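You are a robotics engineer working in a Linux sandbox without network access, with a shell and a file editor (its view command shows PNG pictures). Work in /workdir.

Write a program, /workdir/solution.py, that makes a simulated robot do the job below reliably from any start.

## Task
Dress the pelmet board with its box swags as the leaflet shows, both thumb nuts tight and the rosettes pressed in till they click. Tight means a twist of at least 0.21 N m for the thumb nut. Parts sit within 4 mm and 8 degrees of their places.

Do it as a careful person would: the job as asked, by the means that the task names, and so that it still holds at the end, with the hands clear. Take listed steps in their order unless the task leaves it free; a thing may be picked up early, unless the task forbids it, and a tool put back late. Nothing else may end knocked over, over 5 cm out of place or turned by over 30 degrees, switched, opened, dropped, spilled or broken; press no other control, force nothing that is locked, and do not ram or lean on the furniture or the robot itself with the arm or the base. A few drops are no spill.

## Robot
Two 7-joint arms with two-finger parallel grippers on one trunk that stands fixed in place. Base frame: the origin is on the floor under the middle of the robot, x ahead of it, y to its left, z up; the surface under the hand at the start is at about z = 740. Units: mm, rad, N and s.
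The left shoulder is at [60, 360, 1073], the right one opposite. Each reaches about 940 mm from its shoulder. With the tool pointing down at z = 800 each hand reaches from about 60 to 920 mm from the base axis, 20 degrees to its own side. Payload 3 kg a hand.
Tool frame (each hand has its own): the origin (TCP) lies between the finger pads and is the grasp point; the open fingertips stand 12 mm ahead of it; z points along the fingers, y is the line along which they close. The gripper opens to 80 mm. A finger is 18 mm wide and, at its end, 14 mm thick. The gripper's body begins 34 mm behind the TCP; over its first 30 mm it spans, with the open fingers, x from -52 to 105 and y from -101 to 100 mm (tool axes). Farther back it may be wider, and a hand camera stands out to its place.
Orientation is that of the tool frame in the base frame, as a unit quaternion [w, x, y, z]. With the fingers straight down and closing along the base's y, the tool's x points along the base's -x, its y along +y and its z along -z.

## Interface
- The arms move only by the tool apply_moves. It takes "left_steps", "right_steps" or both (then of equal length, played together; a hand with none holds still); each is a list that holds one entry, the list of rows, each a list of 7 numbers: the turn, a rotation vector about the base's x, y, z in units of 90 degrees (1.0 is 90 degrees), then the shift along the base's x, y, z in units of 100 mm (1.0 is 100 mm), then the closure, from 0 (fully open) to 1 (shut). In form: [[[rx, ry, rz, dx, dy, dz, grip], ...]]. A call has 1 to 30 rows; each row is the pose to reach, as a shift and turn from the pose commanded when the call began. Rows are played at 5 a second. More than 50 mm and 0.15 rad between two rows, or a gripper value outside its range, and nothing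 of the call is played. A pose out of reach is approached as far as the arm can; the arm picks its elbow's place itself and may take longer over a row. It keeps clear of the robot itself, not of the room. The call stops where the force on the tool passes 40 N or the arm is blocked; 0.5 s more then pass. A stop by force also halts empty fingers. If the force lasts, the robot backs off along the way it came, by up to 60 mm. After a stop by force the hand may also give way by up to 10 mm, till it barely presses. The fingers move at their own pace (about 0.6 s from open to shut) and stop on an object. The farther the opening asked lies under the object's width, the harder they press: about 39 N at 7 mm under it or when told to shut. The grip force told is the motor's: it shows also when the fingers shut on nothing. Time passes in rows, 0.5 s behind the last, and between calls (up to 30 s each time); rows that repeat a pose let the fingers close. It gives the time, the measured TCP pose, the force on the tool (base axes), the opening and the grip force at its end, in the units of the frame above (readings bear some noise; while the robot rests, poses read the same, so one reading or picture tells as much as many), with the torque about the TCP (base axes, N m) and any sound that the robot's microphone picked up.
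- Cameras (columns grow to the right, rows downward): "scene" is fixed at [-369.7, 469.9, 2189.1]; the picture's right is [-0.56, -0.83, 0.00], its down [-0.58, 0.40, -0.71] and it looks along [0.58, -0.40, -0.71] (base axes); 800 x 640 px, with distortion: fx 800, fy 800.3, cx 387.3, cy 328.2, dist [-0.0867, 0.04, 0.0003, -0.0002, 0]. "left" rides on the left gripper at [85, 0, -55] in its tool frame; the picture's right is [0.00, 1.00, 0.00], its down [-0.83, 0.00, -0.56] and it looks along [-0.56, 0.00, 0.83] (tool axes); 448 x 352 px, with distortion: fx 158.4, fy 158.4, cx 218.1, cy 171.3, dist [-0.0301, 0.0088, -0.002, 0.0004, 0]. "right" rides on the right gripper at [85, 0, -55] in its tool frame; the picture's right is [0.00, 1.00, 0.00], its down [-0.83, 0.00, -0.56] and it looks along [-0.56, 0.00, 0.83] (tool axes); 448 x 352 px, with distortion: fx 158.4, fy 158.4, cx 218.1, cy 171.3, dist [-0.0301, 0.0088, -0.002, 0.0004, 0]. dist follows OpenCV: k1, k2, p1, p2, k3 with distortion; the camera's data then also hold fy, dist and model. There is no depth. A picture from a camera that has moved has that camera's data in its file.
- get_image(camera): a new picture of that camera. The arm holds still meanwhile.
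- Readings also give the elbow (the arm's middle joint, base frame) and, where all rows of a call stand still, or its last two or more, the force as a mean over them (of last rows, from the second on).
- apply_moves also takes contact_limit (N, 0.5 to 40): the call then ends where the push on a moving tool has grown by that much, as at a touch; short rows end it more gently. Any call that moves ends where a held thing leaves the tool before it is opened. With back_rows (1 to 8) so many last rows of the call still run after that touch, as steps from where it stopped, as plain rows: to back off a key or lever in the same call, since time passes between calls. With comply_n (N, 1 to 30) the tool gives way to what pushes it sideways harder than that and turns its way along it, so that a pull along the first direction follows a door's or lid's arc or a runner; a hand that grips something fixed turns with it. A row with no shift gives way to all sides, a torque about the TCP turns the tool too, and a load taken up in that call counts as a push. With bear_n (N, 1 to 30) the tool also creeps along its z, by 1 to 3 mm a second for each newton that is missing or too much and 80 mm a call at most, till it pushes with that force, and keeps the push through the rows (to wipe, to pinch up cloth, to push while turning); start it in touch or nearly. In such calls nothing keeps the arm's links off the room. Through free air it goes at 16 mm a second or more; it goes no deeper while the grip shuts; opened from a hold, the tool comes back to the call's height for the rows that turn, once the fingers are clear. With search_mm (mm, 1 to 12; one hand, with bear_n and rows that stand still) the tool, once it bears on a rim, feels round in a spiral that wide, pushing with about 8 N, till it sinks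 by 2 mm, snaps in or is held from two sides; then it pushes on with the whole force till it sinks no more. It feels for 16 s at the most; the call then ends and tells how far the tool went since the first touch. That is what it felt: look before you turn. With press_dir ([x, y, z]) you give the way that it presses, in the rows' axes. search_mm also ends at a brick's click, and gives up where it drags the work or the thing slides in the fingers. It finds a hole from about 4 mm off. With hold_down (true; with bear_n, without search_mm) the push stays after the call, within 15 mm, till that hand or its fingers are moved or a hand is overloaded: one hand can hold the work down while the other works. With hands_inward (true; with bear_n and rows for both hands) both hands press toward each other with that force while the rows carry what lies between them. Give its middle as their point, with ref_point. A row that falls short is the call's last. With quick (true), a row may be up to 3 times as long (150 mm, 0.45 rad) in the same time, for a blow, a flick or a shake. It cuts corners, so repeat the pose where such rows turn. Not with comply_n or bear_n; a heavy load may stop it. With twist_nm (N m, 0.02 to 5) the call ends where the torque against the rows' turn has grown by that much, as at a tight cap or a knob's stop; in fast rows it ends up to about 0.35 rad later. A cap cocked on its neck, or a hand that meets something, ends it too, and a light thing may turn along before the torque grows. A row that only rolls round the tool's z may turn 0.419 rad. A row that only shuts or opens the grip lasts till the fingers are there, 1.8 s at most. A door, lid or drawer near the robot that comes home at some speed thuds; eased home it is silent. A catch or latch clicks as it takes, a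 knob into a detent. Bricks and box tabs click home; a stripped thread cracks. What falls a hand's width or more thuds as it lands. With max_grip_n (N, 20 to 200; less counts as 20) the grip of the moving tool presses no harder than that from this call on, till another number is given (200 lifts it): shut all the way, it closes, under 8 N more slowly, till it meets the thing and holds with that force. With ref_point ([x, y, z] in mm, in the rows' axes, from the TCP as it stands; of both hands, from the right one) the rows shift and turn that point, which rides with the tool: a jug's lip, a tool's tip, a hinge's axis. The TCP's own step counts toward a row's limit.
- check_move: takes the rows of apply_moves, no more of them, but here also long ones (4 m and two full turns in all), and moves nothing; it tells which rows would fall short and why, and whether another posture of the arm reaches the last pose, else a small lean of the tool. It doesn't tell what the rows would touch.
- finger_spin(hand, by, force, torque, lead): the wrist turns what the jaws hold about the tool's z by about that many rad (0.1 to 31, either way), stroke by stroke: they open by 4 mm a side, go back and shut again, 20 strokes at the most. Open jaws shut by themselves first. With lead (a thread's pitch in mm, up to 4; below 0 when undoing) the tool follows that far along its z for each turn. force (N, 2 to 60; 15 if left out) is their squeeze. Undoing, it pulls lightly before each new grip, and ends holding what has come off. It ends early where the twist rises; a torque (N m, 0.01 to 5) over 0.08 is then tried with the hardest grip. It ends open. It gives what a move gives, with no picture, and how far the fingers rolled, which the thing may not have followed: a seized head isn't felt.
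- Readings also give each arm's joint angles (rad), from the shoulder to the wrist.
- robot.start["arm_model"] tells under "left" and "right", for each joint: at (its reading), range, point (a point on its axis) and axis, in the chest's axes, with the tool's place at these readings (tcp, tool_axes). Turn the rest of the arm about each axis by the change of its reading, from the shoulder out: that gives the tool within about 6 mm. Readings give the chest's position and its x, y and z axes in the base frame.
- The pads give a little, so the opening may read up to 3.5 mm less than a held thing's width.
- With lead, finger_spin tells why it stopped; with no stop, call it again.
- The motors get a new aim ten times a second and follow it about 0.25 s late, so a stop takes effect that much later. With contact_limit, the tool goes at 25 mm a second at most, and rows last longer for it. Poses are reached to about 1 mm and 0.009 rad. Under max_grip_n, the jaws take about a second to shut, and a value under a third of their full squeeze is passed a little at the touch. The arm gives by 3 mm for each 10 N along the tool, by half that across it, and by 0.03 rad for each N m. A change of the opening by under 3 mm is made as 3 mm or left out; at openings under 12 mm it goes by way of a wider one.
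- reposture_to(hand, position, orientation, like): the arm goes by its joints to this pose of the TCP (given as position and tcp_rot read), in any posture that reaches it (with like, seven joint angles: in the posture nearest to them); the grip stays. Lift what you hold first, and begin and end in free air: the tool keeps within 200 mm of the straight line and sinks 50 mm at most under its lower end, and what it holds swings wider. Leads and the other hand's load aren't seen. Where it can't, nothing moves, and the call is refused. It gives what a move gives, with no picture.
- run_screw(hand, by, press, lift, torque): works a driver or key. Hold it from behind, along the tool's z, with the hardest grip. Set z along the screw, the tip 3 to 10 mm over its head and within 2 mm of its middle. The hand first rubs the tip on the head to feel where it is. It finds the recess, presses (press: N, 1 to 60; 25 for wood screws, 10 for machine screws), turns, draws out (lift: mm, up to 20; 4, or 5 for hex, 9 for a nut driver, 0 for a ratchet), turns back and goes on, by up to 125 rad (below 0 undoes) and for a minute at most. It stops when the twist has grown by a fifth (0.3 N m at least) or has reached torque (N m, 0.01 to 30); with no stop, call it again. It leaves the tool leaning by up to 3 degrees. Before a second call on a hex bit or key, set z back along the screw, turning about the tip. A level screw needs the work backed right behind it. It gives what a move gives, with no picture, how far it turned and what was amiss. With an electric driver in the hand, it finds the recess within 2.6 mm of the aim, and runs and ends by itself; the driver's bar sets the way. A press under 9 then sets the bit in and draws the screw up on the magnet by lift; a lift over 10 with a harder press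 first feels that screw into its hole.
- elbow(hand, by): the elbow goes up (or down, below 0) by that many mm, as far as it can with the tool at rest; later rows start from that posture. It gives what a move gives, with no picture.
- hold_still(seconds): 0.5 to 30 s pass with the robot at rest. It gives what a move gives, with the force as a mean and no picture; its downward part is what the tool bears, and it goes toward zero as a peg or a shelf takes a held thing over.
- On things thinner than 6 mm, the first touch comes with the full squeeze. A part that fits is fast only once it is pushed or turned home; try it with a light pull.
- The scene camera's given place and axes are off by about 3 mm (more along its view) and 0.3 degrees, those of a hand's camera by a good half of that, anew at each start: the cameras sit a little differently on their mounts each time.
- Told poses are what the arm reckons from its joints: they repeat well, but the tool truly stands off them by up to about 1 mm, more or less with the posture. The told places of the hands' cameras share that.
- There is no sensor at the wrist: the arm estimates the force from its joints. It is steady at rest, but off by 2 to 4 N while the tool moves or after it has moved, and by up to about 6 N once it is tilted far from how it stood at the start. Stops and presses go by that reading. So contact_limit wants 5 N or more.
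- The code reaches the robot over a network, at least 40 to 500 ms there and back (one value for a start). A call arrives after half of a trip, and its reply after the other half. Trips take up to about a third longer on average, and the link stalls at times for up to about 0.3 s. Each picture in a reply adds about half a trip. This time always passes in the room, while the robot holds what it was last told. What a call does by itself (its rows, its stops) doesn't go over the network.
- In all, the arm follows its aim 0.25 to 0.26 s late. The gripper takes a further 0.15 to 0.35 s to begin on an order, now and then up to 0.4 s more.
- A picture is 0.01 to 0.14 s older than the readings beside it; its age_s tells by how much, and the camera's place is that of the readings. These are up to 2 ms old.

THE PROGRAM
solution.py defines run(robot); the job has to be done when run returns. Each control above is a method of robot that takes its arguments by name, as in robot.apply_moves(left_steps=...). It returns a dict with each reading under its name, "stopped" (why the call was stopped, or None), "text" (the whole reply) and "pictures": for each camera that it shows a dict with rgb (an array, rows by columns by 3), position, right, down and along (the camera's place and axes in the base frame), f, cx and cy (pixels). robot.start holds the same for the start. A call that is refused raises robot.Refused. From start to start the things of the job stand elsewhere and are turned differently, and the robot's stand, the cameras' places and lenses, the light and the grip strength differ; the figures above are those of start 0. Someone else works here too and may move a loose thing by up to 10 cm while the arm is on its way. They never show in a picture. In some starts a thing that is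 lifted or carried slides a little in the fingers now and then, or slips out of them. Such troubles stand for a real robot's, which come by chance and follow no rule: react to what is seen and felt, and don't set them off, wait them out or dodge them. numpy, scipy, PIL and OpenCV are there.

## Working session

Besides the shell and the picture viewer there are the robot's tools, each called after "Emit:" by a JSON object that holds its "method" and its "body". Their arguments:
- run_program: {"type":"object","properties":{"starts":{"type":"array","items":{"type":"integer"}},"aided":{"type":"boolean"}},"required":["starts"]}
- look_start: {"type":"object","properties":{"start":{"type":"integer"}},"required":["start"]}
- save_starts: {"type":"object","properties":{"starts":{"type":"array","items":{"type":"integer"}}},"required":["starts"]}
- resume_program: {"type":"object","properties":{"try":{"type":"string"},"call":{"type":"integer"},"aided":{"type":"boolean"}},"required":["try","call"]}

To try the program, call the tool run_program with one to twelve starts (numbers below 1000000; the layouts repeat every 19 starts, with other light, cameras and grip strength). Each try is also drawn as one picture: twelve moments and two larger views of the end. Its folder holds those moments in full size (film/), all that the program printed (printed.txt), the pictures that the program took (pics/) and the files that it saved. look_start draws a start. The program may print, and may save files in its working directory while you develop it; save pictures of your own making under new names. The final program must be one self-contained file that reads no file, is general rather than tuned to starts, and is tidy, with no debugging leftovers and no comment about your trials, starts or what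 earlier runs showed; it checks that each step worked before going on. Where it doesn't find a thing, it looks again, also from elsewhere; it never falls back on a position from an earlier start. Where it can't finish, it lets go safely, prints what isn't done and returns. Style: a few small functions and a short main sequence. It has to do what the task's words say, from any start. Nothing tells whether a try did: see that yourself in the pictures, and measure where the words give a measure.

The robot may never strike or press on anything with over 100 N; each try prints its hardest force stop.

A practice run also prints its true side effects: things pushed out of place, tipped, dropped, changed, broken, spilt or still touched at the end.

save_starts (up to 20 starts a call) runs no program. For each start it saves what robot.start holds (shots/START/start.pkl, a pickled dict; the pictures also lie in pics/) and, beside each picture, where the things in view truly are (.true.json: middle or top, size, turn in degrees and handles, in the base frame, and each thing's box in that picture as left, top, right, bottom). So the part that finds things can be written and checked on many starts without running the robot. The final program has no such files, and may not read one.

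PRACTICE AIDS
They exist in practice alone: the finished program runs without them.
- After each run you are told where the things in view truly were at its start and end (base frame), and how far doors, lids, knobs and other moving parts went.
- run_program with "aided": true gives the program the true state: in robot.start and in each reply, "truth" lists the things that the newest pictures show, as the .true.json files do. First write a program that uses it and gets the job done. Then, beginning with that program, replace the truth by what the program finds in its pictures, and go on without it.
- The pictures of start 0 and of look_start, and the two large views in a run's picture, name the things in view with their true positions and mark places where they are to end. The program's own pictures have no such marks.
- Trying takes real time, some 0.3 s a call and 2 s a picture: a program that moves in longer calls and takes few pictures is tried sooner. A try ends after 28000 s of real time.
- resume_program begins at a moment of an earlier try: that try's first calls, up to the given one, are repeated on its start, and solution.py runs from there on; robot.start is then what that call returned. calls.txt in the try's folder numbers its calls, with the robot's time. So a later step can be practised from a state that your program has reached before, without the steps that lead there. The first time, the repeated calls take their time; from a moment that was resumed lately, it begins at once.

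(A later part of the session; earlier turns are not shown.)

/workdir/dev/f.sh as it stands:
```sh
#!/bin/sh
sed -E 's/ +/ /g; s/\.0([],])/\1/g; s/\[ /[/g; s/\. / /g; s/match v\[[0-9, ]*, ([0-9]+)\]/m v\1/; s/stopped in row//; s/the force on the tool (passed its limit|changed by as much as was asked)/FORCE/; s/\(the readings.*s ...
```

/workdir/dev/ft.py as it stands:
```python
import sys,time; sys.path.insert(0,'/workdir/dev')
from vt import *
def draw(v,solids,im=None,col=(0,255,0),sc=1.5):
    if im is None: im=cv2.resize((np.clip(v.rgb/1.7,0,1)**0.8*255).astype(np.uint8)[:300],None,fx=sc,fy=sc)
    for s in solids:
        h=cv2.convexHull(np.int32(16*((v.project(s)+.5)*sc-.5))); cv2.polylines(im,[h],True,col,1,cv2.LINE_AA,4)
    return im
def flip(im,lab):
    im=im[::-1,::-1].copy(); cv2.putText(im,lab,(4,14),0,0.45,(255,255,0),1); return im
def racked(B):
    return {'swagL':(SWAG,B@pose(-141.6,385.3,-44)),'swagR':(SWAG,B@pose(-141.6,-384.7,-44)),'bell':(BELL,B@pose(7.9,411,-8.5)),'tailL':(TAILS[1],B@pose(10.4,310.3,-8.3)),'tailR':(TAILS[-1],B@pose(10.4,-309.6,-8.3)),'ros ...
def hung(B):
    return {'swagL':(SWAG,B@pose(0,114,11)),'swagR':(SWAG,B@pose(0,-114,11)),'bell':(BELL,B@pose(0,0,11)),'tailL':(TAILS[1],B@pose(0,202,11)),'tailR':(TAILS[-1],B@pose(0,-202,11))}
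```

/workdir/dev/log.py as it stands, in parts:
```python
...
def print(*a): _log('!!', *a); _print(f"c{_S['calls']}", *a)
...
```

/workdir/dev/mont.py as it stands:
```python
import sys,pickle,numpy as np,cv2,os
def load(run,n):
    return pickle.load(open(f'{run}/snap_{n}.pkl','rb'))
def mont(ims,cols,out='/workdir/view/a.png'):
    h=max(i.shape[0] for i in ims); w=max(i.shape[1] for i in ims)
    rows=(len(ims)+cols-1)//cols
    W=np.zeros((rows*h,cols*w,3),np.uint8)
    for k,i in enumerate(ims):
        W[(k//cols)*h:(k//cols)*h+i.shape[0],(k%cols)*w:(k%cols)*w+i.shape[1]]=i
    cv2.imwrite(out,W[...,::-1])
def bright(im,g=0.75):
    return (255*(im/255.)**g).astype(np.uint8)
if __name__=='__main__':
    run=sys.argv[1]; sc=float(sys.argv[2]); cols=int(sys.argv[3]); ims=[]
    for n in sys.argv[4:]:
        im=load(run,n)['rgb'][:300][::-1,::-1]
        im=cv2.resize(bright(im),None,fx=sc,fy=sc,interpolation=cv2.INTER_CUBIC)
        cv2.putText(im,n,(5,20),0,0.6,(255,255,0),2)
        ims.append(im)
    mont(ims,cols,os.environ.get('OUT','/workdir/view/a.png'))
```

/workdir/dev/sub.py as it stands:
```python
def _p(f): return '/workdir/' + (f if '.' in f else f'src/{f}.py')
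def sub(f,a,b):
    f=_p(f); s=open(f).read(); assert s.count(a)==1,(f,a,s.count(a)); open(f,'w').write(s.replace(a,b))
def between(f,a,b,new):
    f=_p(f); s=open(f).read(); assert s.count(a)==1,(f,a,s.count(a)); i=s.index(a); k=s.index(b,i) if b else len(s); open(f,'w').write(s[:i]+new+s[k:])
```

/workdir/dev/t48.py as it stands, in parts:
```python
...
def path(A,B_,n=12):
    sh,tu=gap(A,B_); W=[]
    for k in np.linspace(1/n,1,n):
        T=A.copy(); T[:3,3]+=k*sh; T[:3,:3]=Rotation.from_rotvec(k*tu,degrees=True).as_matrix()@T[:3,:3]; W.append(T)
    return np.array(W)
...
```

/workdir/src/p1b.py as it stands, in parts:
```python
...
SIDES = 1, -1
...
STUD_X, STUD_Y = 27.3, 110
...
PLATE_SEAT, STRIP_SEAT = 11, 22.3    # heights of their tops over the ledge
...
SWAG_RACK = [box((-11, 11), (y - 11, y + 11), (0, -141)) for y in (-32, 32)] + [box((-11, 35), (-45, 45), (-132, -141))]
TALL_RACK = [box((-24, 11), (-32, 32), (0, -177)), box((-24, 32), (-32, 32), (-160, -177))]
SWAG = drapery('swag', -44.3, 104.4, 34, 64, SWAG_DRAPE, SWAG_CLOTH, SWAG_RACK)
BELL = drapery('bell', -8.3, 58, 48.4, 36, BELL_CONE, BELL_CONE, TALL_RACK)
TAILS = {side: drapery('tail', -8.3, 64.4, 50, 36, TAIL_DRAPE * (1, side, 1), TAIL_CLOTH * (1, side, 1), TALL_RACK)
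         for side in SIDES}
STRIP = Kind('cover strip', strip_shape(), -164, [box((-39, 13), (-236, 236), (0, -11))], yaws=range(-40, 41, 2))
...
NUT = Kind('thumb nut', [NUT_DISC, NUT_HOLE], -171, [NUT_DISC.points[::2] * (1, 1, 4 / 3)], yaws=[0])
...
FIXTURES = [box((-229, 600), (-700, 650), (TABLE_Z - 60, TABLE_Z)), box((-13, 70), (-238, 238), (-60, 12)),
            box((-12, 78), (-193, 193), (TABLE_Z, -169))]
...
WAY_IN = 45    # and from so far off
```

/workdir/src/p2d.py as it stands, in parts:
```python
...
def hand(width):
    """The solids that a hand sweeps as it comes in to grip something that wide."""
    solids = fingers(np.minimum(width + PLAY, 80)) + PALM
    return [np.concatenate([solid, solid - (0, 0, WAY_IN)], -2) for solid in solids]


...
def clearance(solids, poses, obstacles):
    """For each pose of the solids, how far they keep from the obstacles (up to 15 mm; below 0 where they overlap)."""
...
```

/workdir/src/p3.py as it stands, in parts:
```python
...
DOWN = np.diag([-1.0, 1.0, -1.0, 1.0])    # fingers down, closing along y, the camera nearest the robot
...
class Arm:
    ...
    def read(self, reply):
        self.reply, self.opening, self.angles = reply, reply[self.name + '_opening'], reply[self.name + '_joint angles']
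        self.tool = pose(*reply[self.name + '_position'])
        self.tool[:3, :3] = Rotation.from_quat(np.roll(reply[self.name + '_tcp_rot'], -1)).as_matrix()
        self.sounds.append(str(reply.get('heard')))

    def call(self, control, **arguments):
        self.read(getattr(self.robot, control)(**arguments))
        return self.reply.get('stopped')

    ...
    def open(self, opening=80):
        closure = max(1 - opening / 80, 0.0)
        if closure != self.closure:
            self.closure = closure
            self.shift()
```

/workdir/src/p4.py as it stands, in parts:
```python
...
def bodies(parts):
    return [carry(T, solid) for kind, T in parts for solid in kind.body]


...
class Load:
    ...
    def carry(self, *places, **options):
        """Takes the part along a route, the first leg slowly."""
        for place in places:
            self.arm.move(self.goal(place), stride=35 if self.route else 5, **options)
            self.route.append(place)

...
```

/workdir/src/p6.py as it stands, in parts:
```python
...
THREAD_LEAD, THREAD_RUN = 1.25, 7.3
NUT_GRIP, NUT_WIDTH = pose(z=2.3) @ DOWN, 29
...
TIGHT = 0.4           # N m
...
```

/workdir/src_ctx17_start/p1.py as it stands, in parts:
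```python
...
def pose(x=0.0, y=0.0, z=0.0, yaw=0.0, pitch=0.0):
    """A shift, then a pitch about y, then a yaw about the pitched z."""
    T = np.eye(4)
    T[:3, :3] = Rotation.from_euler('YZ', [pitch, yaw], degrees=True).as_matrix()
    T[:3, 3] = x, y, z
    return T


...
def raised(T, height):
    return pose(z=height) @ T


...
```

Emit:
{"method": "run_program", "body": {"starts": [272,273,274,275,276,277,278,279,280,282,283,285]}}

```text
start 272: the program ran to its end; ended at 1021 s after 348 calls; force stops 0; side effects: none; picture: runs/082_start272/film.png
truly, at the start (base frame, mm): sample swag middle [587.0, 235.0, 815.0], turned -90.0 degrees; sample swag middle [587.0, -535.0, 815.0], turned -90.0 degrees; pleated tail middle [733.0, 160.0, 832.0], turned -90.0 degrees; pleated tail middle [733.0, -460.0, 832.0], turned -90.0 degrees; fabric bell middle [732.0, 260.0, 858.0], turned -90.0 degrees; cover strip middle [679.0, -151.0, 756.0], turned -88.0 degrees; thumb nut middle [558.0, -123.0, 747.0], turned -122.0 degrees; gold rosette middle [760.0, -554.0, 814.0], turned -90.0 degrees; thumb nut middle [561.0, -233.0, 747.0], turned -81.0 degrees; gold rosette middle [760.0, -626.0, 814.0], turned -90.0 degrees
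truly, at the end (base frame, mm): sample swag middle [727.0, -36.0, 870.0], turned -90.0 degrees; sample swag middle [727.0, -264.0, 870.0], turned -90.0 degrees; pleated tail middle [724.0, 52.0, 852.0], turned -90.0 degrees; pleated tail middle [723.0, -353.0, 852.0], turned -90.0 degrees; fabric bell middle [722.0, -150.0, 878.0], turned -90.0 degrees; cover strip middle [751.0, -151.0, 943.0], turned -90.0 degrees; thumb nut middle [764.0, -260.0, 956.0], turned -122.0 degrees; gold rosette middle [715.0, -353.0, 943.0], turned -90.0 degrees; thumb nut middle [764.0, -40.0, 956.0], turned -89.0 degrees; gold rosette middle [715.0, 51.0, 943.0], turned -90.0 degrees

start 273: the program ran to its end; ended at 954 s after 354 calls; force stops 0; side effects: none; picture: runs/082_start273/film.png
truly, at the start (base frame, mm): sample swag middle [587.0, 235.0, 815.0], turned -90.0 degrees; sample swag middle [587.0, -535.0, 815.0], turned -90.0 degrees; pleated tail middle [733.0, 160.0, 832.0], turned -90.0 degrees; pleated tail middle [733.0, -460.0, 832.0], turned -90.0 degrees; fabric bell middle [732.0, 260.0, 858.0], turned -90.0 degrees; cover strip middle [650.0, -135.0, 756.0], turned -86.0 degrees; thumb nut middle [554.0, -52.0, 747.0], turned -74.0 degrees; gold rosette middle [760.0, -554.0, 814.0], turned -90.0 degrees; thumb nut middle [550.0, -140.0, 747.0], turned -80.0 degrees; gold rosette middle [760.0, -626.0, 814.0], turned -90.0 degrees
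truly, at the end (base frame, mm): sample swag middle [727.0, -36.0, 870.0], turned -90.0 degrees; sample swag middle [726.0, -265.0, 870.0], turned -90.0 degrees; pleated tail middle [724.0, 52.0, 851.0], turned -90.0 degrees; pleated tail middle [723.0, -353.0, 851.0], turned -90.0 degrees; fabric bell middle [722.0, -151.0, 877.0], turned -90.0 degrees; cover strip middle [750.0, -151.0, 943.0], turned -90.0 degrees; thumb nut middle [764.0, -40.0, 956.0], turned -81.0 degrees; gold rosette middle [715.0, -353.0, 943.0], turned -90.0 degrees; thumb nut middle [764.0, -260.0, 956.0], turned -94.0 degrees; gold rosette middle [713.0, 51.0, 943.0], turned -90.0 degrees

start 274: the program ran to its end; ended at 1039 s after 361 calls; force stops 0; side effects: none; picture: runs/082_start274/film.png
truly, at the start (base frame, mm): sample swag middle [587.0, 235.0, 815.0], turned -90.0 degrees; sample swag middle [587.0, -535.0, 815.0], turned -90.0 degrees; pleated tail middle [733.0, 160.0, 832.0], turned -90.0 degrees; pleated tail middle [733.0, -460.0, 832.0], turned -90.0 degrees; fabric bell middle [732.0, 260.0, 858.0], turned -90.0 degrees; cover strip middle [645.0, -171.0, 756.0], turned -91.0 degrees; thumb nut middle [560.0, -121.0, 747.0], turned -105.0 degrees; gold rosette middle [760.0, -554.0, 814.0], turned -90.0 degrees; thumb nut middle [556.0, -189.0, 747.0], turned -74.0 degrees; gold rosette middle [760.0, -626.0, 814.0], turned -90.0 degrees
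truly, at the end (base frame, mm): sample swag middle [726.0, -36.0, 870.0], turned -90.0 degrees; sample swag middle [727.0, -265.0, 870.0], turned -90.0 degrees; pleated tail middle [723.0, 52.0, 852.0], turned -90.0 degrees; pleated tail middle [723.0, -353.0, 852.0], turned -89.0 degrees; fabric bell middle [722.0, -150.0, 877.0], turned -90.0 degrees; cover strip middle [752.0, -150.0, 943.0], turned -90.0 degrees; thumb nut middle [764.0, -260.0, 956.0], turned -124.0 degrees; gold rosette middle [715.0, -352.0, 943.0], turned -90.0 degrees; thumb nut middle [764.0, -40.0, 956.0], turned -74.0 degrees; gold rosette middle [715.0, 52.0, 943.0], turned -90.0 degrees

start 275: the program ran to its end; ended at 1334 s after 510 calls; force stops 0; side effects: none; picture: runs/082_start275/film.png
truly, at the start (base frame, mm): sample swag middle [587.0, 235.0, 815.0], turned -90.0 degrees; sample swag middle [587.0, -535.0, 815.0], turned -90.0 degrees; pleated tail middle [733.0, 160.0, 832.0], turned -90.0 degrees; pleated tail middle [733.0, -460.0, 832.0], turned -90.0 degrees; fabric bell middle [732.0, 260.0, 858.0], turned -90.0 degrees; cover strip middle [684.0, -147.0, 756.0], turned -89.0 degrees; thumb nut middle [598.0, -89.0, 747.0], turned -63.0 degrees; gold rosette middle [760.0, -554.0, 814.0], turned -90.0 degrees; thumb nut middle [617.0, -241.0, 747.0], turned -79.0 degrees; gold rosette middle [760.0, -626.0, 814.0], turned -90.0 degrees
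truly, at the end (base frame, mm): sample swag middle [726.0, -37.0, 870.0], turned -90.0 degrees; sample swag middle [727.0, -264.0, 870.0], turned -90.0 degrees; pleated tail middle [724.0, 52.0, 852.0], turned -90.0 degrees; pleated tail middle [724.0, -352.0, 852.0], turned -90.0 degrees; fabric bell middle [722.0, -150.0, 878.0], turned -90.0 degrees; cover strip middle [752.0, -151.0, 943.0], turned -90.0 degrees; thumb nut middle [764.0, -40.0, 956.0], turned -166.0 degrees; gold rosette middle [715.0, -353.0, 943.0], turned -90.0 degrees; thumb nut middle [764.0, -260.0, 956.0], turned -112.0 degrees; gold rosette middle [715.0, 51.0, 943.0], turned -90.0 degrees
c184 stopped in row 5 (right hand): the held thing left the tool; 7 more tries
c337 stopped in row 4 (right hand): the held thing left the tool; 7 more tries
c350 stopped in row 4 (right hand): the held thing left the tool; 6 more tries
c389 the thumb nut does not get tight; 7 more tries

start 276: the program ran to its end; ended at 1220 s after 374 calls; force stops 0; side effects: none; picture: runs/082_start276/film.png
truly, at the start (base frame, mm): sample swag middle [587.0, 235.0, 815.0], turned -90.0 degrees; sample swag middle [587.0, -535.0, 815.0], turned -90.0 degrees; pleated tail middle [733.0, 160.0, 832.0], turned -90.0 degrees; pleated tail middle [733.0, -460.0, 832.0], turned -90.0 degrees; fabric bell middle [732.0, 260.0, 858.0], turned -90.0 degrees; cover strip middle [641.0, -142.0, 756.0], turned -89.0 degrees; thumb nut middle [546.0, -117.0, 747.0], turned -81.0 degrees; gold rosette middle [761.0, -554.0, 814.0], turned -90.0 degrees; thumb nut middle [577.0, -243.0, 747.0], turned -85.0 degrees; gold rosette middle [761.0, -626.0, 814.0], turned -90.0 degrees
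truly, at the end (base frame, mm): sample swag middle [726.0, -35.0, 870.0], turned -90.0 degrees; sample swag middle [727.0, -265.0, 870.0], turned -90.0 degrees; pleated tail middle [723.0, 53.0, 851.0], turned -90.0 degrees; pleated tail middle [724.0, -352.0, 852.0], turned -89.0 degrees; fabric bell middle [722.0, -150.0, 878.0], turned -90.0 degrees; cover strip middle [751.0, -150.0, 943.0], turned -90.0 degrees; thumb nut middle [764.0, -260.0, 956.0], turned -77.0 degrees; gold rosette middle [716.0, -352.0, 943.0], turned -90.0 degrees; thumb nut middle [764.0, -40.0, 956.0], turned -80.0 degrees; gold rosette middle [714.0, 52.0, 943.0], turned -90.0 degrees
c224 stopped in row 6 (right hand): the held thing left the tool; 7 more tries
c238 stopped in row 6 (right hand): the held thing left the tool; 6 more tries

start 277: the program ran to its end; ended at 1028 s after 370 calls; force stops 0; side effects: none; picture: runs/082_start277/film.png
truly, at the start (base frame, mm): sample swag middle [587.0, 235.0, 815.0], turned -90.0 degrees; sample swag middle [587.0, -535.0, 815.0], turned -90.0 degrees; pleated tail middle [733.0, 160.0, 832.0], turned -90.0 degrees; pleated tail middle [733.0, -460.0, 832.0], turned -90.0 degrees; fabric bell middle [732.0, 260.0, 858.0], turned -90.0 degrees; cover strip middle [654.0, -150.0, 756.0], turned -96.0 degrees; thumb nut middle [549.0, -105.0, 747.0], turned -70.0 degrees; gold rosette middle [760.0, -554.0, 814.0], turned -90.0 degrees; thumb nut middle [546.0, -242.0, 747.0], turned -93.0 degrees; gold rosette middle [760.0, -626.0, 814.0], turned -90.0 degrees
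truly, at the end (base frame, mm): sample swag middle [726.0, -36.0, 870.0], turned -90.0 degrees; sample swag middle [726.0, -265.0, 870.0], turned -90.0 degrees; pleated tail middle [723.0, 52.0, 852.0], turned -90.0 degrees; pleated tail middle [724.0, -352.0, 852.0], turned -90.0 degrees; fabric bell middle [722.0, -150.0, 877.0], turned -90.0 degrees; cover strip middle [751.0, -149.0, 943.0], turned -90.0 degrees; thumb nut middle [764.0, -260.0, 956.0], turned -73.0 degrees; gold rosette middle [714.0, -351.0, 943.0], turned -90.0 degrees; thumb nut middle [764.0, -40.0, 956.0], turned -98.0 degrees; gold rosette middle [715.0, 53.0, 943.0], turned -90.0 degrees

start 278: the program ran to its end; ended at 2306 s after 767 calls; force stops 1, the hardest at 40 N; side effects: none; picture: runs/082_start278/film.png
truly, at the start (base frame, mm): sample swag middle [587.0, 235.0, 815.0], turned -90.0 degrees; sample swag middle [587.0, -535.0, 815.0], turned -90.0 degrees; pleated tail middle [733.0, 160.0, 832.0], turned -90.0 degrees; pleated tail middle [733.0, -460.0, 832.0], turned -90.0 degrees; fabric bell middle [732.0, 260.0, 858.0], turned -90.0 degrees; cover strip middle [676.0, -141.0, 756.0], turned -94.0 degrees; thumb nut middle [555.0, -13.0, 747.0], turned -107.0 degrees; gold rosette middle [760.0, -554.0, 814.0], turned -90.0 degrees; thumb nut middle [550.0, -263.0, 747.0], turned -116.0 degrees; gold rosette middle [760.0, -626.0, 814.0], turned -90.0 degrees
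truly, at the end (base frame, mm): sample swag middle [726.0, -37.0, 870.0], turned -90.0 degrees; sample swag middle [727.0, -264.0, 870.0], turned -90.0 degrees; pleated tail middle [723.0, 51.0, 851.0], turned -89.0 degrees; pleated tail middle [722.0, -352.0, 852.0], turned -89.0 degrees; fabric bell middle [721.0, -149.0, 877.0], turned -91.0 degrees; cover strip middle [751.0, -150.0, 943.0], turned -90.0 degrees; thumb nut middle [764.0, -260.0, 956.0], turned -125.0 degrees; gold rosette middle [714.0, 51.0, 943.0], turned -90.0 degrees; thumb nut middle [764.0, -40.0, 956.0], turned -127.0 degrees; gold rosette middle [669.0, -600.0, 754.0], turned -49.0 degrees
c286 stopped in row 7 (right hand): the held thing left the tool; 7 more tries
c394 the rosette had to be drawn out of a corner; 7 more tries
c447 the rosette had to be drawn out of a corner; 6 more tries
c500 the rosette had to be drawn out of a corner; 5 more tries
c552 the rosette had to be drawn out of a corner; 4 more tries
c607 the rosette had to be drawn out of a corner; 3 more tries
c661 the rosette had to be drawn out of a corner; 2 more tries
c710 the rosette is not where it was; 1 more tries
c763 stopped in row 7 (right hand): the held thing left the tool; 0 more tries
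c764 Gave up: stopped in row 7 (right hand): the held thing left the tool. Not done: the right rosette, pressing it in

start 279: the program ran to its end; ended at 1779 s after 603 calls; force stops 0; side effects: none; picture: runs/082_start279/film.png
truly, at the start (base frame, mm): sample swag middle [587.0, 235.0, 815.0], turned -90.0 degrees; sample swag middle [587.0, -535.0, 815.0], turned -90.0 degrees; pleated tail middle [733.0, 160.0, 832.0], turned -90.0 degrees; pleated tail middle [733.0, -460.0, 832.0], turned -90.0 degrees; fabric bell middle [732.0, 260.0, 858.0], turned -90.0 degrees; cover strip middle [650.0, -132.0, 756.0], turned -90.0 degrees; thumb nut middle [562.0, -8.0, 747.0], turned -110.0 degrees; gold rosette middle [760.0, -554.0, 814.0], turned -90.0 degrees; thumb nut middle [558.0, -251.0, 747.0], turned -93.0 degrees; gold rosette middle [760.0, -626.0, 814.0], turned -90.0 degrees
truly, at the end (base frame, mm): sample swag middle [726.0, -36.0, 870.0], turned -90.0 degrees; sample swag middle [726.0, -265.0, 870.0], turned -90.0 degrees; pleated tail middle [723.0, 51.0, 852.0], turned -90.0 degrees; pleated tail middle [724.0, -353.0, 851.0], turned -90.0 degrees; fabric bell middle [722.0, -151.0, 878.0], turned -90.0 degrees; cover strip middle [751.0, -150.0, 943.0], turned -90.0 degrees; thumb nut middle [764.0, -260.0, 956.0], turned -61.0 degrees; gold rosette middle [713.0, 52.0, 943.0], turned -90.0 degrees; thumb nut middle [764.0, -40.0, 956.0], turned -103.0 degrees; gold rosette middle [715.0, -352.0, 943.0], turned -89.0 degrees
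c118 stopped in row 4 (left hand): the held thing left the tool; 7 more tries
c175 the bell had to be drawn out of a corner; 6 more tries
c454 stopped in row 11 (right hand): the held thing left the tool; 7 more tries

start 280: the program ran to its end; ended at 1322 s after 383 calls; force stops 0; side effects: none; picture: runs/082_start280/film.png
truly, at the start (base frame, mm): sample swag middle [587.0, 235.0, 815.0], turned -90.0 degrees; sample swag middle [587.0, -535.0, 815.0], turned -90.0 degrees; pleated tail middle [733.0, 160.0, 832.0], turned -90.0 degrees; pleated tail middle [733.0, -460.0, 832.0], turned -90.0 degrees; fabric bell middle [732.0, 260.0, 858.0], turned -90.0 degrees; cover strip middle [656.0, -137.0, 756.0], turned -92.0 degrees; thumb nut middle [550.0, -16.0, 747.0], turned -109.0 degrees; gold rosette middle [760.0, -554.0, 814.0], turned -90.0 degrees; thumb nut middle [559.0, -253.0, 747.0], turned -112.0 degrees; gold rosette middle [760.0, -626.0, 814.0], turned -90.0 degrees
truly, at the end (base frame, mm): sample swag middle [727.0, -36.0, 870.0], turned -90.0 degrees; sample swag middle [726.0, -265.0, 870.0], turned -90.0 degrees; pleated tail middle [724.0, 52.0, 852.0], turned -90.0 degrees; pleated tail middle [722.0, -353.0, 852.0], turned -90.0 degrees; fabric bell middle [722.0, -150.0, 878.0], turned -90.0 degrees; cover strip middle [750.0, -149.0, 943.0], turned -90.0 degrees; thumb nut middle [764.0, -40.0, 956.0], turned -127.0 degrees; gold rosette middle [714.0, -351.0, 943.0], turned -90.0 degrees; thumb nut middle [764.0, -260.0, 956.0], turned -132.0 degrees; gold rosette middle [714.0, 53.0, 943.0], turned -90.0 degrees
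c267 the thumb nut does not get tight; 7 more tries

start 282: the program ran to its end; ended at 993 s after 374 calls; force stops 0; side effects: none; picture: runs/082_start282/film.png
truly, at the start (base frame, mm): sample swag middle [587.0, 235.0, 815.0], turned -90.0 degrees; sample swag middle [587.0, -535.0, 815.0], turned -90.0 degrees; pleated tail middle [733.0, 160.0, 832.0], turned -90.0 degrees; pleated tail middle [733.0, -460.0, 832.0], turned -90.0 degrees; fabric bell middle [732.0, 260.0, 858.0], turned -90.0 degrees; cover strip middle [674.0, -169.0, 756.0], turned -86.0 degrees; thumb nut middle [547.0, -76.0, 747.0], turned -82.0 degrees; gold rosette middle [760.0, -554.0, 814.0], turned -90.0 degrees; thumb nut middle [563.0, -249.0, 747.0], turned -107.0 degrees; gold rosette middle [760.0, -626.0, 814.0], turned -90.0 degrees
truly, at the end (base frame, mm): sample swag middle [727.0, -36.0, 870.0], turned -90.0 degrees; sample swag middle [727.0, -265.0, 870.0], turned -90.0 degrees; pleated tail middle [723.0, 52.0, 852.0], turned -90.0 degrees; pleated tail middle [722.0, -353.0, 852.0], turned -90.0 degrees; fabric bell middle [722.0, -150.0, 878.0], turned -90.0 degrees; cover strip middle [752.0, -150.0, 943.0], turned -90.0 degrees; thumb nut middle [764.0, -260.0, 956.0], turned -90.0 degrees; gold rosette middle [715.0, -352.0, 943.0], turned -90.0 degrees; thumb nut middle [764.0, -40.0, 956.0], turned -120.0 degrees; gold rosette middle [715.0, 52.0, 943.0], turned -90.0 degrees

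start 283: the program ran to its end; ended at 848 s after 375 calls; force stops 0; side effects: none; picture: runs/082_start283/film.png
truly, at the start (base frame, mm): sample swag middle [587.0, 235.0, 815.0], turned -90.0 degrees; sample swag middle [587.0, -535.0, 815.0], turned -90.0 degrees; pleated tail middle [733.0, 160.0, 832.0], turned -90.0 degrees; pleated tail middle [733.0, -460.0, 832.0], turned -90.0 degrees; fabric bell middle [732.0, 260.0, 858.0], turned -90.0 degrees; cover strip middle [646.0, -141.0, 756.0], turned -86.0 degrees; thumb nut middle [543.0, -99.0, 747.0], turned -86.0 degrees; gold rosette middle [760.0, -554.0, 814.0], turned -90.0 degrees; thumb nut middle [548.0, -214.0, 747.0], turned -82.0 degrees; gold rosette middle [760.0, -626.0, 814.0], turned -90.0 degrees
truly, at the end (base frame, mm): 
c21 the thumb nut is not where it was; 7 more tries
c122 stopped in row 5 (right hand): the held thing left the tool; 7 more tries
c308 stopped in row 5 (right hand): the held thing left the tool; 7 more tries
c356 the thumb nut lies out of reach; 6 more tries
c359 the thumb nut lies out of reach; 5 more tries
c362 the thumb nut lies out of reach; 4 more tries
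c365 the thumb nut lies out of reach; 3 more tries
c368 the thumb nut lies out of reach; 2 more tries
c371 the thumb nut lies out of reach; 1 more tries
c374 the thumb nut lies out of reach; 0 more tries
c374 Gave up: the thumb nut lies out of reach. Not done: the left thumb nut, tightening it, the left rosette, pressing it in, the right rosette, pressing it in

start 285: the program ran to its end; ended at 1174 s after 426 calls; force stops 0; side effects: none; picture: runs/082_start285/film.png
truly, at the start (base frame, mm): sample swag middle [587.0, 235.0, 815.0], turned -90.0 degrees; sample swag middle [587.0, -535.0, 815.0], turned -90.0 degrees; pleated tail middle [733.0, 160.0, 832.0], turned -90.0 degrees; pleated tail middle [733.0, -460.0, 832.0], turned -90.0 degrees; fabric bell middle [732.0, 260.0, 858.0], turned -90.0 degrees; cover strip middle [647.0, -173.0, 756.0], turned -90.0 degrees; thumb nut middle [576.0, -148.0, 747.0], turned -62.0 degrees; gold rosette middle [761.0, -554.0, 814.0], turned -90.0 degrees; thumb nut middle [548.0, -91.0, 747.0], turned -84.0 degrees; gold rosette middle [761.0, -626.0, 814.0], turned -90.0 degrees
truly, at the end (base frame, mm): sample swag middle [727.0, -36.0, 870.0], turned -90.0 degrees; sample swag middle [726.0, -265.0, 870.0], turned -90.0 degrees; pleated tail middle [724.0, 52.0, 852.0], turned -90.0 degrees; pleated tail middle [723.0, -352.0, 852.0], turned -90.0 degrees; fabric bell middle [722.0, -151.0, 877.0], turned -90.0 degrees; cover strip middle [751.0, -150.0, 943.0], turned -90.0 degrees; thumb nut middle [764.0, -260.0, 956.0], turned -78.0 degrees; gold rosette middle [715.0, -352.0, 943.0], turned -90.0 degrees; thumb nut middle [764.0, -40.0, 956.0], turned -80.0 degrees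; gold rosette middle [713.0, 52.0, 943.0], turned -90.0 degrees
c237 stopped in row 5 (right hand): the held thing left the tool; 7 more tries
```

```bash
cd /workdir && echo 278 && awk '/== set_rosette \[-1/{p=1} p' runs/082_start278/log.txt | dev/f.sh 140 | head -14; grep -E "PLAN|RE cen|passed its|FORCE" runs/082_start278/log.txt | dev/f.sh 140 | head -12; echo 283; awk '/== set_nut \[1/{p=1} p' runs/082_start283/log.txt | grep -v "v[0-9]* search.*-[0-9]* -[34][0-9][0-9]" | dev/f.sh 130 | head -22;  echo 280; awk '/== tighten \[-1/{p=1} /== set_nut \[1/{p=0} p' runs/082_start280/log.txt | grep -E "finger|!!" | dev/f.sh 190
```

```text
278
== set_rosette [-1] call 340
 c343 t1068 r open/apply_ [-333.9 -410.87 257.67 0.27 -0.11 0.48] F [-0.4, -0.7, -0.5] o 79.8 
 c345 v67 search [-36.3 -386.6 40.3] [0.3 0.6 0.6] | [-55.4 -401.4 24.6] [0.4 0 0.2] | [-67.5 -422.3 -39.7] [0.4 0 0.1]
 c347 t1076 l open/apply_ [-341.05 709.2 258.39 0.27 0 0.25] F [-1, 0.9, 1.5] o 80.0 
 c349 v68 search [-150 456 -2.2] [0 0.7 0.2] | [-149.1 335.7 -0.6] [0 0.5 0.1] | [-149.5 364.7 -0.7] [0 0.5 0.1]
 c352 v69 search [-50.2 -373 40.7] [0.2 0.7 0.5] | [-52 -433.6 -40.3] [0.2 0.1 0.5] | [-78.6 -413.4 -37.8] [0.4 0.1 0.2]
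 c355 v70 search [-158.8 299.5 -0.2] [0 0.4 0.4] | [-167.4 437.6 -0.4] [0 0.5 0 ] | [-159.4 319.8 0.5] [0 0.5 0 ]
 c358 v71 search [-26.5 -413.9 25.4] [0.2 0.4 0.5] | [-50.6 -424.5 13.2] [0.4 0 0.3] | [-142.6 -410 0.4] [0 0.5 0.1]
 c361 v72 search [-145.2 395.1 0.9] [0 0.6 0 ] | [-144.9 445.8 0.4] [0 0.5 0 ] | [-144.5 372.6 1.1] [0 0.4 0 ]
 c363 v73 search [-50.7 276.5 20.6] [0.2 0.4 0.3] | [-62.4 250.9 42 ] [0.3 0.4 0 ] | [-91.6 281.1 39.8] [0 0 0.5]
 c363 v73 search [-76.9 266 40.5] [0.2 0.2 0.3] | [-61.9 249.1 39.2] [0.3 0 0.4] | [-48.5 286.5 24.4] [0.2 0.3 0 ]
 c363 v73 search [-75.7 265.5 41.3] [0.3 0.3 0.2] | [-33.7 248.4 21.2] [0.3 0.2 0.2] | [-45.1 280 19.3] [0.3 0 0.4]
 c363 v73 search [-159 455.9 -0.9] [0 0.3 0.4] | [-154.1 308.5 0.8] [0 0.5 0.2] | [-154.3 348.9 0.5] [0 0.5 0 ]
 c370 v76 search [-41.7 -387.6 36 ] [0.4 0.7 0.5] | [-63.6 -402.5 24.3] [0.5 0 0.1] | [-74.1 -423.2 -38.2] [0.4 0 0.2]
 PLAN [('rL', [-51, -0, -24], [0.2, -0, 1], 37)] down [-0.03 0.12 -0.99] out [1 -2 42.] 13s
 c386 m v80 RE centre [-38 -405 -169.] up [-0.2 -0.1 -0.98] moved [2 -1 -0 1 0 -1.]
 c389 t1204 r open/apply_ [-56.83 -420.47 -147.74 7.77 0.71 23.58] F [0.6, -1, 0] o 12.3 row 2 (right hand): FORCE at 40 N  
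 PLAN [('rL', [-50, 4, -14], [0.5, -0.6, 0.6], 17)] down [-0.31 0.22 -0.93] out [2 -2 10.] 15s
 c439 m v94 RE centre [-89 -396 -169.] up [-0.21 0.5 -0.84] moved [1 1 1 -0 1 -2.]
 PLAN [('rL', [-51, 7, -19], [0.5, -0.6, 0.7], 13)] down [-0.27 0.41 -0.87] out [2 -3 10.] 22s
 c492 m v108 RE centre [-93 -386 -166.] up [-0.03 0.52 -0.85] moved [1 0 1 1 1 -3.]
 PLAN [('rL', [-52, 2, -27], [0.6, -0.2, 0.8], 15)] down [0.01 0.58 -0.81] out [-0 -12 19.] 13s
 c544 m v122 RE centre [-93 -374 -165.] up [-0.03 0.49 -0.87] moved [2 0 0 -1 -0 -1.]
 PLAN [('rL', [-4, 5, -7], [-1, -0, -0], 14)] down [-0.04 -0.05 -1 ] out [-24 -159 23.] 13s
 c599 m v136 RE centre [-75 -420 -152.] up [1 -0.03 -0.04] moved [-0 0 0 3 -0 -0.]
 PLAN [('rL', [-22, 0, -8], [-1, -0, -0], 16)] down [-0.03 -0.04 -1 ] out [-49 46 23.] 16s
283
== set_nut [1] call 293
 c294 t697 r open/apply_ [27.99 -109.78 85.52 -0.33 -0.46 -28.14] F [-0.4, -0.6, -0.3] o 80.1 
 c298 v58 search [-197.4 -114.2 -0 ] [1 1.] | [-78 -136.6 -0 ] [0.2 0.4] | [-115 -137.4 0 ] [0.2 0.4]
 c301 v59 home_in at [-195.09 -113.6 -170.62 0 0 -0.04] moved [2.27 0.59 0.26 0 0 -0.04] [0.95 1 ]
 c302 t714 r open/apply_ [-197 -113.63 -123.38 -0.1 -0 -0.01] F [-1.4, -0.2, 0.1] o 46.9 
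 c304 t719 r open/apply_ [-194.9 -113.71 -168.28 -0.1 -0 -0.01] F [-0.1, -0.3, 0.4] o 28.4 
 c308 t726 r move/apply_ [-53.26 31.98 75.45 -0.1 -0.11 -0.01] F [-0.4, -1.3, 0.5] o 0.0 thud row 5 (right hand): the held thing l
!!  5 (right hand): the held thing left the tool; 7 more tries
 c309 t727 r open/apply_ [-53.26 32.18 75.45 -0.1 -0.11 -0.01] F [0.1, -1.1, -0.1] o 38.1 
 c310 t728 r open/apply_ [-53.26 32.28 75.55 -0.1 -0.11 -0.01] F [0.2, -1, 0] o 79.6 
 c314 v60 search [-73.5 46.3 0 ] [1 1.] | [-116.3 -158.1 0 ] [0.1 0.4] | [-80.9 137.9 -0 ] [0.1 0.4]
 c317 v61 home_in at [-75.33 46.81 -171.35 0 -0 0.01] moved [-1.81 0.47 -0.35 0 -0 0.01] [0.67 0.1 ]
 c321 v62 home_in at [-68.95 46.59 -170.5 0 -0 -0.02] moved [4.58 0.25 0.5 0 -0 -0.02] [0.96 1 ]
 c323 v63 home_in at [-68.49 46.66 -170.45 0 -0 -0.05] moved [0.45 0.08 0.05 -0 -0 -0.02] [1 0.75]
 c324 t761 r open/apply_ [-90.48 46.36 -125.74 -0.08 -24.24 0.21] F [-1.1, 0.6, -0.4] o 46.6 
 c326 t765 r open/apply_ [-71.18 46.81 -167.74 0.04 -23.9 -0.25] F [0.1, 0.4, -0.3] o 28.7 
 c332 t778 l open/apply_ [-336.86 710.73 260.72 -0.1 0.11 0.1 ] F [0.3, -0.4, 0.7] o 80.1 
 c336 v64 REFIT centre [-128 153 263.] up [0.22 -0.95 0.21] moved [-1 -2 1 0 1 2.]
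 c338 t789 l open/apply_ [-130.26 205.19 274.3 -76.98 -10.36 -8.72] F [1.7, 6.3, 2.6] o 46.9 
 c340 t793 l open/apply_ [-128.19 161.4 264.39 -76.98 -9.99 -9.22] F [1.7, 7.4, 3.7] o 28.1 
 c341 t795 r open/apply_ [-126.35 140.9 261.18 67.66 49.31 -64.83] F [0, 2.5, 2.6] o 37.6 
 c342 t796 r open/apply_ [-126.35 140.8 261.28 67.66 49.31 -64.83] F [0, 2.6, 2.6] o 80.1 
280
 c254 t485 r attempt/finger [27.5 -111.21 44.56 -1.06 0.38 -100.79] F [-0.3, -1.7, -1.7] o 42.5 17.453
 c256 t554 r attempt/finger [27.5 -111.11 40.76 0.12 -0.14 -100.31] F [-1.8, -1.2, -0.5] o 44.5 17.453
 c258 t627 r attempt/finger [27.3 -111.31 39.96 0.22 -0.11 56.13] F [0.3, 0.2, -1.6] o 44.5 9.477
 c260 t713 r attempt/finger [27.2 -111.31 39.46 0.34 -0.35 57.31] F [0.1, 1.1, -2.1] o 45.2 10.524
 c262 t798 r attempt/finger [27.4 -110.91 39.46 -0.01 0.36 56.95] F [0.8, -0.2, -1.4] o 45.2 10.542
 c264 t873 r attempt/finger [26.7 -109.01 38.46 0.25 0.38 -98.84] F [1, -0.1, -1.6] o 45.6 14.312
!! the thumb nut does not get tight; 7 more tries
 c274 t940 r attempt/finger [27.6 -110.91 41.96 -0.26 -0.11 67.91] F [-0.9, -0.4, -1.3] o 45.6 the twist at the wrist rose to the torque asked for 8.168
```

```bash
cd /workdir && awk '/== set_rosette \[1/{p=1} /== set_rosette \[-1/{p=0} p' runs/082_start278/log.txt | dev/f.sh 135 | grep -v "v[0-9]* measure.*0.[0-4]* 0" | head -22; echo 283; awk '/c342 t796/{p=1} p' runs/082_start283/log.txt | dev/f.sh 130 | sed -n 2,9p
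```

```text
== set_rosette [1] call 272
 c273 t927 r open/apply_ [26.32 111.22 83.21 0.15 0 -13.65] F [0.1, -0.1, -1.3] o 80.0 
 c276 v55 search [50.7 -475.8 0.3] [0.9 0.9 1 ] | [50.2 -403.9 0.3] [0.8 0.9 1 ] | [22.1 -405.8 -24.7] [0.3 0.2 0.2]
 c279 v56 home_in at [51.23 -474.49 -102.23 -0 0 -0.06] moved [0.52 1.26 0.14 -0 0 -0.36] [0.81 0.57 1 ]
 c280 t942 r open/apply_ [51.61 -475.15 -42.77 -0.17 -6.07 0.36] F [-1.9, -1.2, 0.3] o 30.0 
 c282 t948 r sink/apply_ [51.61 -474.82 -91.57 0.17 -5.96 0.01] F [-0.2, -0.8, 0.8] o 30.0 row 9 (right hand): touch 
 c283 t949 r open/apply_ [51.51 -474.92 -91.67 0.17 -6.07 0.01] F [-0.4, -0.9, 0.8] o 8.1 
 c286 t954 r move/apply_ [-59.97 -366.83 75.7 0.28 -5.84 0.36] F [-0.8, -0.3, -0.7] o 0.0 thud row 7 (right hand): the held thing left 
!!  7 (right hand): the held thing left the tool; 7 more tries
 c287 t956 r open/apply_ [-59.87 -366.93 75.7 0.28 -5.84 0.36] F [-0.8, -0.3, -0.7] o 21.1 
 c288 t957 r open/apply_ [-59.87 -366.83 75.7 0.28 -5.84 0.36] F [-0.7, -0.3, -0.7] o 79.8 
 c291 v57 search [50.6 -404.8 -0.1] [0.9 0.9 1 ] | [-35.1 -388.1 36 ] [0.4 0.5 0.5] | [-54.9 -400.9 24 ] [0.4 0 0.2]
 c293 t964 l open/apply_ [-340.65 708.61 258.59 0.15 -0.23 0.02] F [-0.2, 1, -0.2] o 80.0 
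 c295 v58 search [-149.9 456.6 -1.5] [0 0.7 0 ] | [-149.7 366.3 -0.7] [0 0.5 0.1] | [-149.9 413.7 0.3] [0 0.5 0.2]
 c298 v59 search [50.4 -405.2 -0.3] [0.9 1 1 ] | [-50.1 -373.3 40.4] [0.4 0.6 0.5] | [27.6 -404.8 -25.5] [0.5 0.1 0.3]
 c301 v60 search [-158.7 298.4 -0.6] [0 0.4 0.5] | [-159.2 383.6 0.2] [0 0.4 0.3] | [-167.1 440.6 -1 ] [0 0.5 0 ]
 c304 v61 search [51 -404.1 0.1] [0.9 0.8 1 ] | [-30.8 -406.5 39.3] [0.3 0.5 0.5] | [-49 -426.3 9.4] [0.4 0 0.4]
 c307 v62 search [-144.1 311.2 1.9] [0.1 0.5 0 ] | [-144.4 338.3 1.7] [0 0.6 0 ] | [-143.9 360.8 1.1] [0 0.5 0 ]
 c311 v63 home_in at [50.71 -402.31 -101.95 -0 0 0.17] moved [-0.32 1.74 0.41 -0 0 0.04] [0.81 0.68 1 ]
 c312 t1008 r open/apply_ [51.77 -404.25 -42.93 -0.4 -5.96 0.24] F [-0.3, 0, 1.3] o 30.6 
 c314 t1012 r sink/apply_ [51.16 -403.22 -91.43 0.17 -5.96 0.24] F [-1.1, -0.2, 1.1] o 30.6 row 8 (right hand): touch 
 c315 t1014 r open/apply_ [51.16 -403.22 -91.43 0.17 -5.96 0.24] F [-1.1, -0.4, 0.8] o 8.1 
283
 q c344 travel [-0.13 -0.27 -0.08 2.1 0.69 1.45 0.2 ] [-201.98 -184.84 288.1 ]
 q c345 travel [-0.34 -0.52 -0.14 2.13 -0.07 1.52 -0.46] [-335.88 -409.38 320.24]
 c350 t816 l move/apply_ [-130.04 80.13 116.96 -0.1 0.11 0.1 ] F [-1.2, 3.9, 0.6] o 0.0 thud row 11 (left hand): the held thing le
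 c351 t817 l open/apply_ [-130.14 80.13 117.16 -0.1 0.11 0.1 ] F [-1.2, 3.8, 0.7] o 38.1 
 c356 v65 search [-116.7 113.5 0 ] [1 1.] | [-116.5 154.6 -0 ] [0.5 0 ] | [-81.3 137.7 0 ] [0.1 0.4]
!! the thumb nut lies out of reach; 6 more tries
 c359 v66 search [-116.6 114.1 -0 ] [1 1.] | [-79.9 -155.7 -0 ] [0.4 0.4] | [-115.4 -137.2 0 ] [0.2 0.5]
!! the thumb nut lies out of reach; 5 more tries
```

```bash
cd /workdir && cat > /tmp/e5.py <<'EOF'
import sys; sys.path.insert(0,'/workdir/dev')
from sub import sub
sub('p6', """        return np.min([clearance(hand(NUT_WIDTH), nuts @ tool, obstacles) + 2 * shallow, *way_down], axis=0)
""", """        return np.min([clearance(hand(NUT_WIDTH), raised(nuts @ tool, 5 * shallow), obstacles), *way_down], axis=0)
""")
sub('p6', """    for _ in range(6):
        stopped = arm.call('finger_spin', hand=arm.name, by=31, lead=THREAD_LEAD, torque=TIGHT, force=15)
""", """    for torque in TORQUES:
        stopped = arm.call('finger_spin', hand=arm.name, by=31, lead=THREAD_LEAD, torque=torque, force=15)
""")
sub('p6', """TIGHT = 0.4           # N m
""", """TORQUES = 0.4, 0.4, 0.4, 0.4, 0.3, 0.3    # N m, call by call; a weak grip slips below the higher one
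""")
EOF
python3 /tmp/e5.py; cat dev/pt.py | head -30; cat > dev/t63.py <<'EOF'
from vt import *
src=''.join(open(f'/workdir/src/{n}.py').read() for n in ('p3','p4','p5','p6')); exec(src)
placed=[(SWAG,pose(0,114,11)),(SWAG,pose(0,-114,11)),(BELL,pose(0,0,11)),(TAILS[1],pose(0,202,11)),(TAILS[-1],pose(0,-202,11)),(STRIP,pose(STUD_X,0,STRIP_SEAT))]
racks=[carry(pose(-141.6,s*385,-44),b) for s in SIDES for b in SWAG_RACK]+[carry(pose(10.4,y,-8.3),b) for y in (310,-310,411) for b in TALL_RACK]
obstacles=(FIXTURES+racks+bodies(placed))[1:]
def room(nuts, tool, shallow):
    way_down = [clearance(hand(80), raised(nuts @ tool @ pose(z=-WAY_IN), z), obstacles) for z in range(0, 240, 40)]
    return np.min([clearance(hand(NUT_WIDTH), raised(nuts @ tool, 5 * shallow), obstacles), *way_down], axis=0)
ys=range(0,341,20)
print('     ',' '.join(f'{y:3d}' for y in ys))
for x in range(-20,-181,-12):
    row=''
    for y in ys:
        c='.'
        if clearance(NUT.body,pose(x,y,-171)[None],obstacles)[0]<-1: c='#'
        else:
          for k,(shallow, lean) in enumerate(product((False, True), (0, 12, 24))):
            tool = pose(z=6 * shallow + lean / 15 - 4.7, pitch=-lean) @ pose(z=7) @ DOWN
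            nuts = pose(x,y,-171) @ [pose(yaw=yaw) for yaw in sorted(range(-90, 91, 10), key=abs)]
            if room(nuts,tool,shallow).max()>3: c='012abc'[k]; break
        row+='   '+c
    print(f'{x:4d}',row)
EOF
cd dev && time python3 t63.py
```

```text
import sys,time,os; sys.path.insert(0,'/workdir/dev')
from ft import *
exec(''.join(open(f'/workdir/src/{n}.py').read() for n in ('p3','p4','p5','p6')))
class FakeRobot:
    def __init__(s,start): s.start=start
def kind_of(name,body):
    for k in (SWAG,BELL,TAILS[1],TAILS[-1],STRIP,NUT,ROSETTE):
        if k.name==name and k.body[0].shape==body[0].shape and np.allclose(k.body[0],body[0],atol=8): return k
def plans_of(r):
    out=[]
    for name,body,part,goals,obstacles,board,start in pickle.load(open(rundir(r)+'/plans.pkl','rb')):
        b=Bench(FakeRobot(start)); b.board=board; arms={a.name:a for a in b.arms}
        out.append((b,kind_of(name,body),part,[Grip(arms[n],t,w) for n,t,w in goals],obstacles))
    return out
def wire(solids,board,cols,name='a',span=(-260,120,-250,250),sc=1.6):
    ims=[]
    x0,x1,y0,y1=span
    for proj,size in ((lambda p:np.c_[y1-p[:,1],x1-p[:,0]],(y1-y0,x1-x0)),(lambda p:np.c_[p[:,0]-x0,180-p[:,2]],(x1-x0,380))):
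        im=np.full((int(size[1]*sc),int(size[0]*sc),3),255,np.uint8)
        for ss,c in zip(solids,cols):
            for s in ss:
                h=cv2.convexHull(np.int32(16*sc*proj(carry(inv(board),s)))); cv2.polylines(im,[h],True,c,1,cv2.LINE_AA,4)
        ims.append(im)
    return ims
        0  20  40  60  80 100 120 140 160 180 200 220 240 260 280 300 320 340
 -20    #   #   #   #   #   #   #   #   #   #   #   .   .   .   #   #   #   #
 -32    .   .   .   .   .   .   .   #   #   .   .   .   .   .   .   .   .   .
 -44    .   .   .   .   .   .   .   #   #   .   .   .   .   .   .   .   .   .
 -56    .   .   .   .   .   .   .   #   #   .   .   .   .   c   .   .   .   .
 -68    .   2   2   2   2   c   c   #   #   c   c   2   2   .   .   .   .   .
 -80    2   1   1   1   1   b   b   #   #   c   2   2   1   1   .   .   .   .
 -92    1   1   1   1   1   b   b   #   #   b   2   1   1   0   .   .   .   .
-104    0   0   0   0   1   a   a   #   #   a   2   0   0   0   0   .   .   #
-116    0   0   0   0   0   2   a   #   #   a   1   0   0   0   2   .   .   #
-128    0   0   0   0   0   0   a   #   #   a   0   0   0   0   0   2   .   #
-140    0   0   0   0   0   0   0   #   #   0   0   0   0   0   0   2   .   #
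-152    0   0   0   0   0   0   0   #   #   0   0   0   0   0   0   2   .   #
-164    0   0   0   0   0   0   0   0   0   0   0   0   0   0   0   1   .   #
-176    0   0   0   0   0   0   0   0   0   0   0   0   0   0   0   1   2   .
real	0m51.729s
user	0m51.667s
sys	0m0.156s
```

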